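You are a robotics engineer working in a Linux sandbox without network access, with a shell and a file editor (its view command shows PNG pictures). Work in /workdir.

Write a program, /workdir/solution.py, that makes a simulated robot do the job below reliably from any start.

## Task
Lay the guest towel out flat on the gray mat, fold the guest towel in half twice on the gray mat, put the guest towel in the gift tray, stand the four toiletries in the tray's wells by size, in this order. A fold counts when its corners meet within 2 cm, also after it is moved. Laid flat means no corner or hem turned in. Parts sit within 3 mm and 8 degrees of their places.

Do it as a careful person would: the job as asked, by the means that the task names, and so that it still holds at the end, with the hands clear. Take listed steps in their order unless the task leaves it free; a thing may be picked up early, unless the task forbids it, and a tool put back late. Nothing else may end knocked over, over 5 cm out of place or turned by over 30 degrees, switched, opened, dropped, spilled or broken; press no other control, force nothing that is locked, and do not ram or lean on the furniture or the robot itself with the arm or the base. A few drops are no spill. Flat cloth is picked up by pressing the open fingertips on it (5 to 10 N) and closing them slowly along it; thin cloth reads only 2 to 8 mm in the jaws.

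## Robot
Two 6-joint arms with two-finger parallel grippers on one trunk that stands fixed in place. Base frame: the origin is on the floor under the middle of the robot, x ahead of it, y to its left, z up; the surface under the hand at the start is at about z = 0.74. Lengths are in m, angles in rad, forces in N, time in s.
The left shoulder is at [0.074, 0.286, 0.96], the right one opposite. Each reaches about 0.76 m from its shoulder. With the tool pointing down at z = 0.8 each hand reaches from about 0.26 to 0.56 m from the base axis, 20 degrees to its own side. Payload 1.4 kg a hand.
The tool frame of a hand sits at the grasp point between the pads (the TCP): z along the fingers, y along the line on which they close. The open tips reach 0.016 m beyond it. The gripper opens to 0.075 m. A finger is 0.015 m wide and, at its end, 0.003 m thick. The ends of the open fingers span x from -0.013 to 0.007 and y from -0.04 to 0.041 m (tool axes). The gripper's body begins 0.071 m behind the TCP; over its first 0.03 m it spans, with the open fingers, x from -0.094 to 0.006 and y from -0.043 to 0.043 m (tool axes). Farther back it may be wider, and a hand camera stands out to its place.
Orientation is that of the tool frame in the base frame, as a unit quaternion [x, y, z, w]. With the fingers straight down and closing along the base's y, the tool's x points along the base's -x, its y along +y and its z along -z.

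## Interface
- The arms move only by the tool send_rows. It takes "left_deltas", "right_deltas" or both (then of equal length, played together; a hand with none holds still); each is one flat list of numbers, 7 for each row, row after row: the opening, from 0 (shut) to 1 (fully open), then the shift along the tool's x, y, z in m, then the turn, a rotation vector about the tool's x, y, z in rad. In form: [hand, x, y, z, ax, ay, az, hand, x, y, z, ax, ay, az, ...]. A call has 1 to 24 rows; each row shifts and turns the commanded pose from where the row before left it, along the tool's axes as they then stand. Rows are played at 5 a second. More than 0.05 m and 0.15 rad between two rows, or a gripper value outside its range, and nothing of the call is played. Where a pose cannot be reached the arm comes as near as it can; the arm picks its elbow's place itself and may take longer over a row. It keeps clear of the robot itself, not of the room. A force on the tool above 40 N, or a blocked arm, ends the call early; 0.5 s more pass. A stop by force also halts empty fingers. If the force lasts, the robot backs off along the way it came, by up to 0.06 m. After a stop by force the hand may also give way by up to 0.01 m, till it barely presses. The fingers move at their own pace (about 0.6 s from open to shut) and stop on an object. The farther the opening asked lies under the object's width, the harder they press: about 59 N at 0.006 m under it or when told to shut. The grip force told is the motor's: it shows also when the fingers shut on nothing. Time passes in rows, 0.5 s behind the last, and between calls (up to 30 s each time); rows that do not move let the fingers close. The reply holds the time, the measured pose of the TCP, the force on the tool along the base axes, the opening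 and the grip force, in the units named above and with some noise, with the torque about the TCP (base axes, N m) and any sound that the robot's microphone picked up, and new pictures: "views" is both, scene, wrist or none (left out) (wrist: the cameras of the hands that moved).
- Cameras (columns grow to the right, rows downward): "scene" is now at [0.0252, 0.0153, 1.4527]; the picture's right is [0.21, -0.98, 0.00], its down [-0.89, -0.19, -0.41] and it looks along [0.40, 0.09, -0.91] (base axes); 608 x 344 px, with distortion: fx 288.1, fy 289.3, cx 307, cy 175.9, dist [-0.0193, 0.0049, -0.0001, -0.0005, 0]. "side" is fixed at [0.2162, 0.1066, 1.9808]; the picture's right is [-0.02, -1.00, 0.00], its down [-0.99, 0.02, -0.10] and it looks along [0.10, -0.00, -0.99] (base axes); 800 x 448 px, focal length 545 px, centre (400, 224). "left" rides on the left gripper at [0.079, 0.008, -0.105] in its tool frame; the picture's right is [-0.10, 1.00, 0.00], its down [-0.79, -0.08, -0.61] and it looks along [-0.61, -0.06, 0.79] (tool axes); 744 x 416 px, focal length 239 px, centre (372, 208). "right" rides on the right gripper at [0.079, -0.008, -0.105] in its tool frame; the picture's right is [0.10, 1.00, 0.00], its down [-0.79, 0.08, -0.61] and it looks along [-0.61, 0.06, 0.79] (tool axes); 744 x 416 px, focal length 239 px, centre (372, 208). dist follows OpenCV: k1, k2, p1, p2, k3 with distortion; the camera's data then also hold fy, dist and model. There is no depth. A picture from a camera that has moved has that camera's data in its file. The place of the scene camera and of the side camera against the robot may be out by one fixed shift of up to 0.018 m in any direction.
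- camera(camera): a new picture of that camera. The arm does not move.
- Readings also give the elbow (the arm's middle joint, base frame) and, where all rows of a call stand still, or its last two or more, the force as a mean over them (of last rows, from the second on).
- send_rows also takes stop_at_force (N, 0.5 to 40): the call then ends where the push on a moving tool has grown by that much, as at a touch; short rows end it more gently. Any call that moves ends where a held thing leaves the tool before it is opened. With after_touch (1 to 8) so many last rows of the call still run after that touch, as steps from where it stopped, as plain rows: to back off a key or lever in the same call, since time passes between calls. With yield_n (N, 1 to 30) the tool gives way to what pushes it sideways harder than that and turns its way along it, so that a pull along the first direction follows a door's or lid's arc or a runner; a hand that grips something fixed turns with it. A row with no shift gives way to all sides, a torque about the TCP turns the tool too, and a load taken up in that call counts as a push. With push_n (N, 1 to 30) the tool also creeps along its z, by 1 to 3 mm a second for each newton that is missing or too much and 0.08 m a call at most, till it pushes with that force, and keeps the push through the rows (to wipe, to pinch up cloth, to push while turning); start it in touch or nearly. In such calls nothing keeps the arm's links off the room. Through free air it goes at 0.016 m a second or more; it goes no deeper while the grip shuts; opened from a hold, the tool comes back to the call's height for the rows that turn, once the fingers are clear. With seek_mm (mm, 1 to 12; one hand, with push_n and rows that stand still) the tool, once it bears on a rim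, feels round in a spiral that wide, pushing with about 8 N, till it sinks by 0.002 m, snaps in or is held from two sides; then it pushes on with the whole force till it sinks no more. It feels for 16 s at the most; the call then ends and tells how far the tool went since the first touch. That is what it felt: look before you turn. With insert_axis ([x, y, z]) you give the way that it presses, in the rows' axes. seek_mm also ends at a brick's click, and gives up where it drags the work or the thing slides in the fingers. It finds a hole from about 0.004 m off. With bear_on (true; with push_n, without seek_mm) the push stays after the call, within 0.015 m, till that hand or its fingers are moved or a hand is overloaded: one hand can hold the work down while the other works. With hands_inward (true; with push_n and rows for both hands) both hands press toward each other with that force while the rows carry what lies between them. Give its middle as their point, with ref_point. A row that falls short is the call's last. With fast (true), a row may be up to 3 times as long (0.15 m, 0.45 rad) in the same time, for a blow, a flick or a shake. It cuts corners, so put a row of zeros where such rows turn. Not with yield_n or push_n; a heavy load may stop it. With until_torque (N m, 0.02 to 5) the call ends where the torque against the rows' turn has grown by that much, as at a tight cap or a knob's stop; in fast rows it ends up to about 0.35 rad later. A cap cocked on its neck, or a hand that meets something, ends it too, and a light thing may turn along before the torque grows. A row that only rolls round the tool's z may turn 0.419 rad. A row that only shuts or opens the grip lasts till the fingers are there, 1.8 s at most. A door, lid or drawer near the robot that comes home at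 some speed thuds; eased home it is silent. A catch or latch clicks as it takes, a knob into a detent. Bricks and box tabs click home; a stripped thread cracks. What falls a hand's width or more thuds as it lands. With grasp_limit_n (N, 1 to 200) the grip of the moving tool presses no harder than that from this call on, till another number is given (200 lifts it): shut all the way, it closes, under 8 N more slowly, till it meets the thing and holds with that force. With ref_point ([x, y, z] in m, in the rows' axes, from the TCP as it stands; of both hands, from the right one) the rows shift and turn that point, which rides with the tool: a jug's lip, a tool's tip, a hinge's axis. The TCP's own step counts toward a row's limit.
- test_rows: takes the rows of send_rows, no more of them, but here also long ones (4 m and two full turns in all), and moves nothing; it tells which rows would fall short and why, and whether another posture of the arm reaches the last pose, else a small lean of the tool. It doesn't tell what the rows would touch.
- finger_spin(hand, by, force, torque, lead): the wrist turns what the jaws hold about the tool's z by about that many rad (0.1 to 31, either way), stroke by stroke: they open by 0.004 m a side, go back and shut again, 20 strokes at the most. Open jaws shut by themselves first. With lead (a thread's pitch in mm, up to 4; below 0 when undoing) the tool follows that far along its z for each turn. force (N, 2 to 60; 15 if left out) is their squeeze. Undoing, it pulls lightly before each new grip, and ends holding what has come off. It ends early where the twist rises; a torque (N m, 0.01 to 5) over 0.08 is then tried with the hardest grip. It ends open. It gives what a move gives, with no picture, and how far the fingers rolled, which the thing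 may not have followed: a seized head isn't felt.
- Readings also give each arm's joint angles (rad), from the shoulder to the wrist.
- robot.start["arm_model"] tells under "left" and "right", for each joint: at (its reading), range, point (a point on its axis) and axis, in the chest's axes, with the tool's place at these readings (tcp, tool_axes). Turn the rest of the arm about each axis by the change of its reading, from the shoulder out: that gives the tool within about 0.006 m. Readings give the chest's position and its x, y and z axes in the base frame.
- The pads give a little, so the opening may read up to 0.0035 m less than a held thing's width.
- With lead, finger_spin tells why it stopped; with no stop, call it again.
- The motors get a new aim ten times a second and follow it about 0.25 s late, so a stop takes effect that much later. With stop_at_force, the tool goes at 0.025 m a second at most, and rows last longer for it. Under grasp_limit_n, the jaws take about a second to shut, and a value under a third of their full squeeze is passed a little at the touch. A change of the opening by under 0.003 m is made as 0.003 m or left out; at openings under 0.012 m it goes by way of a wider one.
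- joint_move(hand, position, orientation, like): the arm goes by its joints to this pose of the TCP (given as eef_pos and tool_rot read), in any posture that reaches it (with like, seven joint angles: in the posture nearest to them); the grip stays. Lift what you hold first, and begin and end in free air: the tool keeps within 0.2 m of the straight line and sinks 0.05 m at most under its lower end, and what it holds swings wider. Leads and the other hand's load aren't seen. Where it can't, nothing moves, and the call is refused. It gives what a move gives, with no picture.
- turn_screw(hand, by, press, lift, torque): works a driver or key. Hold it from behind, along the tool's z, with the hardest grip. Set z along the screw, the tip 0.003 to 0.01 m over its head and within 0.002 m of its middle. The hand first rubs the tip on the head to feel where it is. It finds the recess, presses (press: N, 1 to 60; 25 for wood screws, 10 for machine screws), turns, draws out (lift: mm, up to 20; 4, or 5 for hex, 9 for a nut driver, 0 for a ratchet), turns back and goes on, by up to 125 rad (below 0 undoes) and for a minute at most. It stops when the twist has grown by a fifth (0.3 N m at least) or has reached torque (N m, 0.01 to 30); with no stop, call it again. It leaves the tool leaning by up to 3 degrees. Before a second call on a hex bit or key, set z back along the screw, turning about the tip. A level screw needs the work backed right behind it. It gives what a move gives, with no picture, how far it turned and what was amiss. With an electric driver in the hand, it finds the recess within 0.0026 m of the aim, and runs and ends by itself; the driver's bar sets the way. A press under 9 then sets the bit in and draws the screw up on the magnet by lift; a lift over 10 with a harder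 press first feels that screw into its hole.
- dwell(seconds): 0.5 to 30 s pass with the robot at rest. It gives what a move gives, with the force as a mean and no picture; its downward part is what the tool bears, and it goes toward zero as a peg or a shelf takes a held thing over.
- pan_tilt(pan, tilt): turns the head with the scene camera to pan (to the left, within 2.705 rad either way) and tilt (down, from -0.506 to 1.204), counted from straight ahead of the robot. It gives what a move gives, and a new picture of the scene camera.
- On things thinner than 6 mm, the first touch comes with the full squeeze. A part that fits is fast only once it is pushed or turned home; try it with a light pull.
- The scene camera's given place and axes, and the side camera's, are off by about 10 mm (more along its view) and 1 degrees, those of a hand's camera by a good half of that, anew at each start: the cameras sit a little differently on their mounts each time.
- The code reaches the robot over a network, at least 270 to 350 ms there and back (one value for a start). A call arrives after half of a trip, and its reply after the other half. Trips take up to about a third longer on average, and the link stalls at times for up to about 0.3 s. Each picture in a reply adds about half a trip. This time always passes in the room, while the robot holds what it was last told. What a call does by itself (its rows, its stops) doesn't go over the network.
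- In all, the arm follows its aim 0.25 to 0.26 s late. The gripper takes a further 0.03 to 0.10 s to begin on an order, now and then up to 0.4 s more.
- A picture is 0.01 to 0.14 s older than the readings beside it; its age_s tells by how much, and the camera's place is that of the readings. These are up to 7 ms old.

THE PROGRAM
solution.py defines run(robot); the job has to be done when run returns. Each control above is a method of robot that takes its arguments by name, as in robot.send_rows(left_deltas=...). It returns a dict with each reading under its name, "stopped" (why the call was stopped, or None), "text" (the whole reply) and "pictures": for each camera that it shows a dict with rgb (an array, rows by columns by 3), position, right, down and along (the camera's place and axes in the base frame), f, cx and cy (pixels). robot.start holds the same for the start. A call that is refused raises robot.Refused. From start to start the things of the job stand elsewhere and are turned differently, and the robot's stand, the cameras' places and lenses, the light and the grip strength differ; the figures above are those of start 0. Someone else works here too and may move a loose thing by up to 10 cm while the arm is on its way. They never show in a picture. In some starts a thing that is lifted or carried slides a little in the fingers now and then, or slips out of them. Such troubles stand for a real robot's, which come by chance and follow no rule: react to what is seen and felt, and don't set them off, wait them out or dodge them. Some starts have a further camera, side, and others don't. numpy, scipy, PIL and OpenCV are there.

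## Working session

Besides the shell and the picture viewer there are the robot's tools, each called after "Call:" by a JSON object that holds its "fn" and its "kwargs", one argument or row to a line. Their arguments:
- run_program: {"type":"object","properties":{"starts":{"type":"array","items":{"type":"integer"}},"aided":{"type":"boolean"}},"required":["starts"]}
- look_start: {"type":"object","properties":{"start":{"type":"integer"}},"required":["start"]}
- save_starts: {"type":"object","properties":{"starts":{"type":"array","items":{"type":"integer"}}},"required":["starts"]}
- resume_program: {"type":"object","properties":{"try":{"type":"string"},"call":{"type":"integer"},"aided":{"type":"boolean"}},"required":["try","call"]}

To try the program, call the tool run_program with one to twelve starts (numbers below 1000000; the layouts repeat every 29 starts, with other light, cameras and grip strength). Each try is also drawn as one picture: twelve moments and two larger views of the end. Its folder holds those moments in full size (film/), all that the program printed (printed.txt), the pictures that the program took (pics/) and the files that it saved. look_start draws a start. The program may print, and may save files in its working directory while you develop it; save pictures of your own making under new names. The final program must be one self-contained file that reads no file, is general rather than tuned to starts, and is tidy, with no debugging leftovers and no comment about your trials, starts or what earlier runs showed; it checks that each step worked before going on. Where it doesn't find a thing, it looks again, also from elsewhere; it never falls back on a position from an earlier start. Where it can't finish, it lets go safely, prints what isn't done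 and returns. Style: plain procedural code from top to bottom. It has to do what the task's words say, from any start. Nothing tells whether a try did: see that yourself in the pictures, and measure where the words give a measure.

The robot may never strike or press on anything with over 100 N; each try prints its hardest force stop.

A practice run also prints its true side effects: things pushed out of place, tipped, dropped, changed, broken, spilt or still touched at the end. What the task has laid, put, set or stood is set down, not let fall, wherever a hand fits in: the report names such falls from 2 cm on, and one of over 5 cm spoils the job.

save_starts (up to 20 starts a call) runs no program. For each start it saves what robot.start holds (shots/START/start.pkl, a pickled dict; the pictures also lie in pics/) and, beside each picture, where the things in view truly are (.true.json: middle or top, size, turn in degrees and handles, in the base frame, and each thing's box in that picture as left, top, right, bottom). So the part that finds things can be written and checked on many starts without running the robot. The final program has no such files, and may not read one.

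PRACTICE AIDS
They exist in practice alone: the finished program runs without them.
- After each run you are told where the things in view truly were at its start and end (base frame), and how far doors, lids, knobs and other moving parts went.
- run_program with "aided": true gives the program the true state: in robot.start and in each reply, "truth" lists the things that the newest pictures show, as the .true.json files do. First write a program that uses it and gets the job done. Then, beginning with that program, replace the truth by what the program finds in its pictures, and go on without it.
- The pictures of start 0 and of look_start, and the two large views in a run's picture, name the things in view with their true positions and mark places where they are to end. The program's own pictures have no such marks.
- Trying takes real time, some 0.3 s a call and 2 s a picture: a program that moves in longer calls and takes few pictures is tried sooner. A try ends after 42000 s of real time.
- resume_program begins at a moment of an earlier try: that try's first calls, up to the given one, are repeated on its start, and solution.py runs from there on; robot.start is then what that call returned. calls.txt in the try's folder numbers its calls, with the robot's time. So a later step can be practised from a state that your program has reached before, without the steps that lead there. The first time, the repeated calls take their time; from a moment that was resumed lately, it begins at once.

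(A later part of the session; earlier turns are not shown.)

```bash
cd /workdir; wc -l src/*.py
```

```text
   138 src/a_base.py
   116 src/b_move.py
   229 src/c_see.py
   147 src/d_survey.py
    76 src/dev.py
    86 src/e_tray.py
   136 src/f_hand.py
   117 src/g_towel.py
   332 src/h_cloth.py
   121 src/i_fold.py
   139 src/j_things.py
   340 src/k_wells.py
    16 src/l_main.py
    80 src/x10.py
    23 src/x11.py
   107 src/x2.py
    63 src/x3.py
    69 src/x4.py
    21 src/x5.py
    33 src/x6.py
    37 src/x7.py
    13 src/x8.py
    25 src/x9.py
    25 src/xp.py
  2489 total
```

```bash
cd /workdir; cat src/a_base.py src/b_move.py
```

```text
import re

import numpy as np
import cv2
from scipy import ndimage
from scipy.spatial import cKDTree
from scipy.spatial.transform import Rotation

HANDS = ("left", "right")
SIDE = {"left": 1.0, "right": -1.0}
UP = np.array([0.0, 0.0, 1.0])
JAW = 0.075
TIP = 0.016
TABLE = 0.74

state = {}


def unit(v):
    v = np.asarray(v, float)
    return v / np.maximum(np.linalg.norm(v, axis=-1, keepdims=True), 1e-12)


def length(v):
    return np.linalg.norm(v, axis=-1)


def turn(vector):
    return cv2.Rodrigues(np.asarray(vector, float))[0]


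def turn_vector(matrix):
    return Rotation.from_matrix(matrix).as_rotvec()


def wrap(angle, period=2 * np.pi):
    return (angle + period / 2) % period - period / 2


def heading(v):
    return float(np.arctan2(v[1], v[0]))


def ray(angle):
    return np.stack([np.cos(angle), np.sin(angle)], -1)


def left_of(v):
    return np.asarray(v)[..., 1::-1] * [-1, 1]


def at(xy, z):
    xy = np.asarray(xy, float)[..., :2]
    return np.concatenate([xy, np.zeros_like(xy[..., :1]) + np.asarray(z)[..., None]], -1)


# ---------------------------------------------------------------- the arms

LOW = np.array([-2.58, -1.535, 0.035, -1.535, 0.035, -2.059])
HIGH = np.array([3.02, 2.059, 3.054, 1.535, 3.106, 2.059])
UPPER_ARM, FOREARM, CROOK = 0.264, np.hypot(0.245, 0.06), np.arctan2(0.06, 0.245)
WRIST = np.array([-0.044, 0.0, -0.1664])


def arm_base(hand):
    return np.array([0.06, 0.3 * SIDE[hand]])


def bearing(hand, p):
    return heading(np.asarray(p)[:2] - arm_base(hand))


def tool_axes(yaw, tilt=0.0, toward=0.0):
    """Fingers down, turned by yaw, then leaned so that they point toward a heading."""
    lean = turn(np.array([np.sin(toward), -np.cos(toward), 0.0]) * tilt)
    return lean @ turn(UP * yaw) @ np.diag([-1.0, 1.0, -1.0])


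def joint_angles(hand, p, R):
    """Joint angles for tool poses (any leading shape), and the arm's spare length."""
    wrist = p + R @ WRIST
    d = wrist[..., :2] - arm_base(hand)
    azimuth = np.arctan2(d[..., 1], d[..., 0])
    out = at(ray(azimuth), 0.0)
    across = at(left_of(out), 0.0)
    z = R[..., 2]
    pitch = np.arctan2((z * out).sum(-1), z[..., 2]) % (2 * np.pi)
    hinge = out * np.cos(pitch)[..., None] - UP * np.sin(pitch)[..., None]
    swing = np.arcsin(np.clip((z * across).sum(-1), -1, 1))
    roll = np.arctan2(-(hinge * R[..., 1]).sum(-1), (hinge * R[..., 0]).sum(-1))
    r = length(d) - 0.02 - 0.074 * np.sin(pitch)
    h = wrist[..., 2] - 0.96 - 0.074 * np.cos(pitch)
    span = np.hypot(r, h)
    bend = np.arccos(np.clip((span ** 2 - UPPER_ARM ** 2 - FOREARM ** 2) / (2 * UPPER_ARM * FOREARM), -1, 1))
    shoulder = np.arctan2(r, h) - np.arctan2(FOREARM * np.sin(bend), UPPER_ARM + FOREARM * np.cos(bend))
    elbow = bend + CROOK
    s = SIDE[hand]
    q = np.stack([-s * azimuth, shoulder, elbow, pitch - shoulder - elbow, np.pi / 2 + s * swing, -s * roll], -1)
    return q, UPPER_ARM + FOREARM - span


def reach_margin(hand, p, R):
    """How far inside its limits the arm is at these poses, in rad; below zero is out of reach."""
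    q, spare = joint_angles(hand, p - state["error"][hand][7:10], R)
    return np.minimum(np.minimum(q - LOW, HIGH - q).min(-1), spare * 10)


def joint_lines(hand, p, R):
    """Each joint's axis, a point on it, and the lever at which the hand's weight bends it."""
    q = joint_angles(hand, p, R)[0]
    out = at(ray(-SIDE[hand] * q[0]), 0.0)
    across = at(left_of(out), 0.0)
    pitches = np.array([np.pi / 2, q[1], q[1] + q[2] - CROOK, q[1:4].sum(), q[1:4].sum() + np.pi / 2])
    links = np.outer(np.sin(pitches), out) + np.outer(np.cos(pitches), UP)
    points = at(arm_base(hand), 0.96) + np.cumsum(links * [[0.02], [UPPER_ARM], [FOREARM], [0.074], [0]], 0)
    points = np.vstack([at(arm_base(hand), 0.96), points])
    levers = (points[5] + 0.05 * R[:, 2] - points) @ out * [0, 1, 1, 1, 0, 0]
    return [UP, across, across, across, links[4], R[:, 2]], points, levers


def true_pose(hand, p, R, error=None, lines=None):
    """Where the tool really is at a reading; error holds six joint offsets, a sag and a shift."""
    error = state["error"][hand] if error is None else error
    axes, points, levers = lines or joint_lines(hand, p, R)
    for k in range(5, -1, -1):
        bent = turn(axes[k] * (error[k] + error[6] * levers[k]))
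        p, R = points[k] + bent @ (p - points[k]), bent @ R
    return p + error[7:10], R


def reading_for(hand, p, R):
    """The reading at which the tool really is at this pose."""
    read_p, read_R = p, R
    for _ in range(4):
        got_p, got_R = true_pose(hand, read_p, read_R)
        read_p, read_R = read_p + p - got_p, turn(turn_vector(R @ got_R.T)) @ read_R
    return read_p, read_R


# ---------------------------------------------------------------- moving

def reading(hand, reply=None):
    reply = reply or state["reply"]
    return np.array(reply[hand + "_eef_pos"]), Rotation.from_quat(reply[hand + "_tool_rot"]).as_matrix()


def measured(hand):
    return true_pose(hand, *reading(hand))


def fingertip(hand):
    p, R = measured(hand)
    return p + R[:, 2] * TIP


def grip_width(hand):
    return state["reply"][hand + "_grip_width"]


def begin(robot):
    state.clear()
    state.update(robot=robot, reply=robot.start, head=np.zeros(6), cast={}, solids={}, things={})
    state["error"] = {h: np.zeros(13) for h in HANDS}
    state["mount"] = {h: np.zeros(3) for h in HANDS}
    state["sent"] = {h: reading(h) for h in HANDS}
    state["aim"] = {h: reading(h) for h in HANDS}
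    state["jaw"] = {h: min(grip_width(h), JAW) for h in HANDS}


def step(p=None, R=None, jaw=None, rows=1):
    """One leg of a path; what is left out stays as it was."""
    return p, R, jaw, rows


def move(paths, speed=0.045, views=None, **options):
    """Play paths of equally many legs, one for each hand that moves; speed is in m a row.

    Returns whether they were played to their end."""
    fast = speed > 0.045
    spin = 0.33 if fast else 0.125
    poses = {h: [(*state["aim"][h], state["jaw"][h])] for h in paths}
    for legs in zip(*paths.values()):
        ends, count = {}, 1
        for hand, (p, R, jaw, rows) in zip(paths, legs):
            p0, R0, jaw0 = poses[hand][-1]
            shift = np.zeros(3) if p is None else np.asarray(p, float) - p0
            twist = np.zeros(3) if R is None else turn_vector(R0.T @ R)
            ends[hand] = shift, twist, 0.0 if jaw is None else jaw - jaw0
            count = max(count, rows, int(np.ceil(max(length(shift) / speed, length(twist) / spin) - 1e-6)))
        for hand, (shift, twist, widen) in ends.items():
            p0, R0, jaw0 = poses[hand][-1]
            poses[hand] += [(p0 + shift * t, R0 @ turn(twist * t), jaw0 + widen * t)
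                            for t in np.arange(1, count + 1) / count]
    total, first, misses = len(next(iter(poses.values()))) - 1, 0, 0
    while first < total:
        last = min(first + 24, total)
        call, sent = dict(options), {}
        for hand, track in poses.items():
            rows, sent[hand] = [], [state["sent"][hand]]
            for before, (p, R, jaw) in zip(track[first:last], track[first + 1:last + 1]):
                p0, R0 = sent[hand][-1]
                still = length(p - before[0]) < 1e-9 and np.abs(R - before[1]).max() < 1e-9
                p1, R1 = (p0, R0) if still else reading_for(hand, p, R)
                shift, twist = R0.T @ (p1 - p0), turn_vector(R0.T @ R1) * (not still)
                scale = 1 / max(1, length(shift) / (0.149 if fast else 0.0495), length(twist) / (0.44 if fast else 0.148))
                rows += [np.clip(jaw / JAW, 0, 1), *shift * scale, *twist * scale]
                sent[hand].append((p0 + R0 @ shift * scale, R0 @ turn(twist * scale)))
            call[hand + "_deltas"] = [float(v) for v in rows]
        if fast:
            call["fast"] = True
        if views and last == total:
            call["views"] = views
        reply = state["reply"] = state["robot"].send_rows(**call)
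        short = {h: int(row) for h, row in re.findall(r"(left|right) hand out of reach.*?row (\d+)", reply["text"])}
        played = min(short.values(), default=last - first)
        for hand, track in poses.items():
            state["sent"][hand] = sent[hand][played]
            state["aim"][hand], state["jaw"][hand] = track[first + played][:2], track[first + played][2]
            p, R = reading(hand)
            astray = length(p - sent[hand][played][0]) > (0.05 if state["jaw"][hand] == 0 else 0.03)
            if reply["stopped"] or hand in short or "push_n" in options or astray:
                row = np.argmin([length(q - p) + 0.1 * length(turn_vector(R.T @ Q)) - 1e-6 * k
                                 for k, (q, Q) in enumerate(sent[hand])])
                state["sent"][hand] = p, R if hand in short or reply["stopped"] else sent[hand][row][1]
                state["aim"][hand] = true_pose(hand, *state["sent"][hand])
                if reply["stopped"]:
                    state["jaw"][hand] = track[first + max(row, 1)][2]
        first, misses = first + max(played, 1), misses + bool(short)
        if reply["stopped"] or misses > 8:
            return False
    return all(length(state["aim"][h][0] - track[-1][0]) < 0.015 for h, track in poses.items()) or not short


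def correct(goals, views=None, gain=1.0):
    """Aim the soft arms past their goals (position and axes) by what they miss.

    Each joint comes to rest from the same side every time, so that its friction repeats."""
    paths = {}
    for hand, (p, R) in goals.items():
        (now_p, now_R), (aim_p, aim_R) = measured(hand), state["aim"][hand]
        shift, twist = p - now_p, turn_vector(R @ now_R.T)
        aim_p = aim_p + shift * min(gain, 0.04 / max(length(shift), 1e-9))
        aim_R = turn(twist * min(0.8 * gain, 0.15 / max(length(twist), 1e-9))) @ aim_R
        back = true_pose(hand, aim_p, aim_R, np.array([1, -1, -1, 1, -1, 1, 0, 0, 0, 0]) * 0.012)
        paths[hand] = [step(*back, rows=2), step(), step(aim_p, aim_R, rows=2), step(rows=3)]
    return move(paths, views=views)


def settle(goals, within=0.002, tries=2):
    for _ in range(tries):
        off = {h: (p, R) for h, (p, R) in goals.items()
               if length(p - measured(h)[0]) > within or length(turn_vector(R @ measured(h)[1].T)) > 0.025}
        if not off or not correct(off):
            break
```

```bash
cd /workdir; cat src/f_hand.py src/g_towel.py
```

```text
# ---------------------------------------------------------------- room for the hands

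PLATE_EDGE, PLATE_TOP, PLATE_HALF = 0.16, 0.875, 0.45
SAFE, ROLL = 0.875, 1.95
EASES = np.stack(np.meshgrid([0, 0.12, -0.12, 0.25, -0.25, 0.45, -0.45, 0.7, -0.7], np.arange(-18, 19) * 0.08,
                             np.arange(-18, 19) * 0.08), -1).reshape(-1, 3)


def grip_axes(angles):
    """Tool axes from yaw, cant (the fingers lean along their closing line) and tilt (they lean toward the yaw)."""
    return Rotation.from_euler("ZXY", np.asarray(angles, float) * [1, 1, -1] + [0, 0, np.pi]).as_matrix()


def grip_angles(R):
    yaw, cant, rest = Rotation.from_matrix(R).as_euler("ZXY")
    return np.array([yaw, cant, wrap(np.pi - rest)])


def box_points(low, high, count):
    grid = np.stack(np.meshgrid(*[np.linspace(a, b, n) for a, b, n in zip(low, high, count)], indexing="ij"), -1)
    return grid[((grid == low) | (grid == high)).any(-1)]


def hand_points(hand, jaw):
    """Points on the fingers, the gripper's body, the camera and the wrist, in the tool frame."""
    along = np.linspace(0.15, 1, 6)[:, None, None]
    base = box_points([-0.06, 0, -0.06], [0.013, 0.024, -0.06], (4, 2, 1))
    tip = np.column_stack([np.interp(base[:, 0], [-0.06, 0.013], [-0.007, 0.007]), base[:, 1] / 8, np.full(len(base), TIP)])
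    finger = (tip + along * (base - tip)).reshape(-1, 3) + [0, jaw / 2, 0]
    camera = box_points([-0.012] * 3, [0.012] * 3, (2, 2, 2)) @ turn([0, 0.66, 0])
    camera = np.vstack([camera, np.outer([0.3, 0.6], [-0.09, 0, 0.02])]) + [0.088, 0.009 * SIDE[hand], -0.116]
    ring = at(ray(np.arange(8) * np.pi / 4) * 0.04, 0.0) + WRIST * [1, 1, 0]
    return np.vstack([finger, finger * [1, -1, 1], box_points([-0.1, -0.058, -0.105], [0.012, 0.058, -0.062], (5, 5, 2)),
                      camera, ring - UP * 0.13, ring - UP * 0.17, ring - UP * 0.21])


def clearance(points, without=()):
    """How far points are from the table, the robot's plate and all that stands on the table."""
    x, z = points[..., 0], points[..., 2]
    gap = np.minimum(z - MAT_TOP, np.maximum(x - PLATE_EDGE, np.maximum(z - PLATE_TOP, np.abs(points[..., 1]) - PLATE_HALF)))
    for name, (pose, half, rounding, top) in state["solids"].items():
        low = z < top + 0.02
        if name not in without and low.any():
            beside = box_distance(in_frame(points[low], pose), half) - rounding
            gap[low] = np.minimum(gap[low], np.maximum(beside, z[low] - top))
    return gap


def shortfall(hand, tips, axes, jaw=0.0, without=()):
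    """By how much fingertip poses miss the arm's reach or the room that the hand needs; zero where they don't."""
    places = tips - axes[..., 2] * TIP
    lack = np.maximum(1 - reach_margin(hand, places, axes) / 0.09, 0)
    tried = np.argsort(lack, kind="stable")[:np.clip((lack == 0).sum(), 12, 300)]
    points = hand_points(hand, jaw)
    room = clearance(places[tried, None] + points @ axes[tried].transpose(0, 2, 1), without)
    lack += 20
    lack[tried] += np.maximum(np.minimum(0.007, (TIP - points[:, 2]) * 0.1) - room, 0).max(-1) / 0.005 - 20
    return np.where(lack < 1e-9, 0.0, lack)


def cheapest(options, cost, lack_of):
    """The cheapest option that lacks nothing, and its cost; failing that, the nearest one, at a cost above 10."""
    best = None, np.inf
    for part in filter(len, np.split(np.argsort(cost), [1, 40, 300, 1200, 4000])):
        lack = lack_of(options[part])
        price = np.where(lack > 0, 10 + lack + 0.1 * cost[part], cost[part])
        if price.min() < best[1]:
            best = options[part[price.argmin()]], price.min()
        if best[1] < 10:
            break
    return best


def eased(hand, tip, wish, jaw=0.0, without=()):
    """The angles nearest to the wished ones that reach and room allow at a fingertip place, and their cost."""
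    yaw = bearing(hand, tip) + np.clip(wrap(wish[0] - bearing(hand, tip)), -ROLL, ROLL)
    options = np.array([yaw, wish[1], wish[2]]) + EASES
    cost = length(EASES * [1.2, 0.45, 1]) + 5 * (np.abs(options[:, 1]) > 1.45)
    return cheapest(options, cost, lambda angles: shortfall(hand, tip, grip_axes(angles), jaw, without))


def tip_step(tip, R, jaw=None, rows=1):
    return step(np.asarray(tip) - R[:, 2] * TIP, R, jaw, rows)


def air_step(hand, tip, wish, jaw=None, rows=1):
    angles = eased(hand, tip, wish, state["jaw"][hand] if jaw is None else jaw)[0]
    return tip_step(tip, grip_axes(angles), jaw, rows)


def aimed_tip(hand):
    p, R = state["aim"][hand]
    return p + R[:, 2] * TIP


def unwound(hand, tip, angles):
    """The angles with the yaw as the wrist has to turn to it."""
    return np.array([bearing(hand, tip) + wrap(angles[0] - bearing(hand, tip)), angles[1], angles[2]])


def aimed_angles(hand):
    return unwound(hand, aimed_tip(hand), grip_angles(state["aim"][hand][1]))


def sweep(hand, start, end, count):
    """Evenly spaced places from one to another that keep round the arm's own base."""
    run = np.linspace(0, 1, count + 1)
    turned, out = (a + (b - a) * run for a, b in zip(*[(bearing(hand, p), length(p[:2] - arm_base(hand))) for p in (start, end)]))
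    return at(arm_base(hand) + ray(turned) * out[:, None], start[2] + (end[2] - start[2]) * run)


def way(hand, tip, wish, jaw=None):
    """A path over everything on the table to a fingertip place."""
    start, first, last = aimed_tip(hand), aimed_angles(hand), unwound(hand, tip, wish)
    near = length(tip[:2] - start[:2]) < 0.04 and abs(last[0] - first[0]) < 0.3
    places = sweep(hand, *(at(p, max(p[2], 0 if near else SAFE)) for p in (start, tip)), 4)
    path = [air_step(hand, place, first + (last - first) * k / 4, jaw if k == 4 else None) for k, place in enumerate(places)]
    return path + [air_step(hand, tip, wish, jaw)]


def travel(goals, jaw=None, views=None):
    """Take hands to their goals (fingertip place and wished angles) by way of a safe height."""
    rest = [step(rows=3 if views else 1)]
    there = move({h: way(h, np.asarray(tip, float), wish, jaw) + rest for h, (tip, wish) in goals.items()}, 0.09, views)
    for hand in goals:
        (p, R), (sent_p, sent_R) = reading(hand), state["sent"][hand]
        if length(p - sent_p) > 0.014 or length(turn_vector(R @ sent_R.T)) > 0.05:
            state["sent"][hand], state["aim"][hand] = (p, R), measured(hand)
    return there


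def park(hands):
    away = [h for h in hands if length(state["aim"][h][0] - PARK[h][0]) > 0.03]
    return not away or travel({h: (PARK[h][0] - UP * TIP, grip_angles(PARK[h][1])) for h in away}, JAW)

# ---------------------------------------------------------------- seeing the towel

LONG, SHORT, CLOTH_TOP = 0.376, 0.258, 0.745


def cloth(view):
    glare = (view["rgb"][..., 2] > 245) * (view["yellow"] < -0.04)
    return ramp(np.maximum(-view["yellow"], 2.6 * view["red"] * glare), 0.12, 0.22) * (view["red"] > -0.05) * ~view["hidden"]


def outline(view, centre, size, cell, z=CLOTH_TOP):
    """The rim of the largest patch of cloth around a place, anticlockwise, and which of its points are really seen."""
    grid = plan_grid(cell, centre - size, centre + size)
    pixels = project(view, at(grid, z))
    mask = grown(grown(sample(cloth(view), pixels) > 0.5, 1), -1)
    rims = cv2.findContours(mask.astype(np.uint8), cv2.RETR_EXTERNAL, cv2.CHAIN_APPROX_NONE)[0]
    rim = max(rims, key=cv2.contourArea)[:, 0, ::-1] if rims else []
    if len(rim) * cell < 0.08:
        return None, None
    blind = sample(view["hidden"], pixels, 1.0) > 0
    blind[[0, -1]] = blind[:, [0, -1]] = True
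    points, shown = grid[rim[:, 0], rim[:, 1]], ~grown(blind, 3)[rim[:, 0], rim[:, 1]]
    run = np.append(0, np.cumsum(length(np.roll(points, -1, 0) - points)))
    even = np.searchsorted(run, np.arange(0, run[-1], 0.002)) % len(points)
    points, shown = points[even], shown[even]
    return (points, shown) if area(points) > 0 else (points[::-1], shown[::-1])


def area(rim):
    return 0.5 * (left_of(rim) * np.roll(rim, -1, 0)).sum()


def tips(rim, shown):
    """The rim's pointed places: where, their angle, and which way the rim runs on from them and back."""
    span = min(16, len(rim) // 5)
    ahead, behind = unit(np.roll(rim, -span, 0) - rim), unit(np.roll(rim, span, 0) - rim)
    angle = np.arctan2((left_of(ahead) * behind).sum(1), (ahead * behind).sum(1)) % (2 * np.pi)
    sharpest = (angle == ndimage.minimum_filter1d(angle, span, mode="wrap")) & (angle < 2.3) & shown
    found = []
    for k in np.nonzero(sharpest)[0]:
        around = np.roll(rim, span + 2 - k, 0)[:2 * span + 5]
        on, back = unit(around[-3:].mean(0) - around[span + 5:span + 8].mean(0)), unit(around[:3].mean(0) - around[span - 3:span].mean(0))
        nose = around[span - 3:span + 8]
        found.append(dict(at=nose[np.argmin(nose @ (on + back))], angle=angle[k], index=k, on=on, back=back))
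    return found


def towel_outline(z=CLOTH_TOP):
    return outline(look("scene"), state["mat"][:2], 0.6, 0.002, z)


def drift(view, rim, spot, size, z=CLOTH_TOP):
    """How far a hand camera sees the cloth around a spot shifted from this rim; None where they don't match."""
    near, shown = outline(view, spot, size + 0.03, 0.0015, z)
    near = [] if near is None else near[shown & (length(near - spot) < size)]
    if len(near) < 15:
        return None
    tree, shift = cKDTree(np.vstack([rim, (rim + np.roll(rim, 1, 0)) / 2])), np.zeros(2)
    for cell, blur in ((0.003, 0.005), (0.0005, 0.003)):
        shifts = shift + plan_grid(cell, [-6 * cell] * 2, [6.5 * cell] * 2).reshape(-1, 2)
        match = np.exp(-0.5 * (tree.query(near - shifts[:, None])[0] / blur) ** 2).mean(1)
        shift = shifts[np.argmax(match - (length(shifts) / 0.05) ** 2)]
    return shift if match.max() > 0.35 else None


def bow(rim, a, b):
    """How far the rim strays from the straight line between two of its points."""
    first, last = (np.argmin(length(rim - p)) for p in (a, b))
    between = np.roll(rim, -first, 0)[:(last - first) % len(rim) + 1]
    return np.abs((between - a) @ left_of(unit(b - a))).max()


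def corners_of(rim):
    """Where the sides of a four-sided rim meet: near left, near right, far right, far left."""
    angle = wrap(np.radians(cv2.minAreaRect(rim.astype(np.float32))[2]), np.pi / 2)
    corners = []
    for k in np.argmax(rim @ ray(angle + np.pi * np.array([0.75, 1.25, 1.75, 0.25])).T, 0):
        around = np.roll(rim, -k, 0)
        sides = [cv2.fitLine(part.astype(np.float32), cv2.DIST_L2, 0, 1e-4, 1e-4)[:, 0] for part in (around[7:35], around[-34:-6])]
        normals = np.array([left_of(side[:2]) for side in sides])
        square = abs(np.linalg.det(normals)) > 0.7
        corners.append(np.linalg.solve(normals, [n @ side[2:] for n, side in zip(normals, sides)]) if square else rim[k])
    return np.array(corners, float)


def unevenness(rim, shown, size):
    """How far the rim is from a rectangle of this size (ahead, sideways); 1 is the limit."""
    corners = corners_of(rim)
    after = np.roll(corners, -1, 0)
    sides = length(after - corners) - np.tile(size[::-1] - 0.007, 2)
    diagonals = length(corners[:2] - corners[2:]) - length(size - 0.007)
    cut = cKDTree(rim).query(corners)[0]
    bows = [bow(rim, a, b) for a, b in zip(corners, after)]
    return np.array([np.abs(sides).max() / 0.015, np.abs(diagonals).max() / 0.018, cut.max() / 0.0088, max(bows) / 0.016, 2.0 * (~shown).any()])


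def corner_near(view, guess, ahead, outward):
    """Where a hand camera sees the corner that points ahead and outward, near a guess; None if it doesn't."""
    rim, shown = outline(view, guess, 0.09, 0.0015)
    if rim is None or not shown.any():
        return None
    a, b = ((rim[shown] - guess) @ np.column_stack([ahead, outward])).T
    tip = np.argmax(a + 0.6 * b)
    hem = a[(np.abs(b - b[tip] + 0.025) < 0.017) & (np.abs(a - a[tip]) < 0.012)]
    side = b[(np.abs(a - a[tip] + 0.017) < 0.01) & (np.abs(b - b[tip]) < 0.01)]
    return guess + ahead * np.median(hem) + outward * np.median(side) if min(len(hem), len(side)) > 3 else None


def width_near(view, spot, ahead, sideways):
    """How wide a hand camera sees the cloth from back to front, in a band that lies sideways of a spot; None if it doesn't."""
    rim, shown = outline(view, spot, 0.15, 0.0015)
    if rim is None:
        return None
    a, b = ((rim[shown] - spot) @ np.column_stack([ahead, sideways])).T
    far, near = (a[(b > 0) & (b < 0.04) & (a * sign > 0)] for sign in (1, -1))
    return np.median(far) - np.median(near) if min(len(far), len(near)) > 3 else None
```

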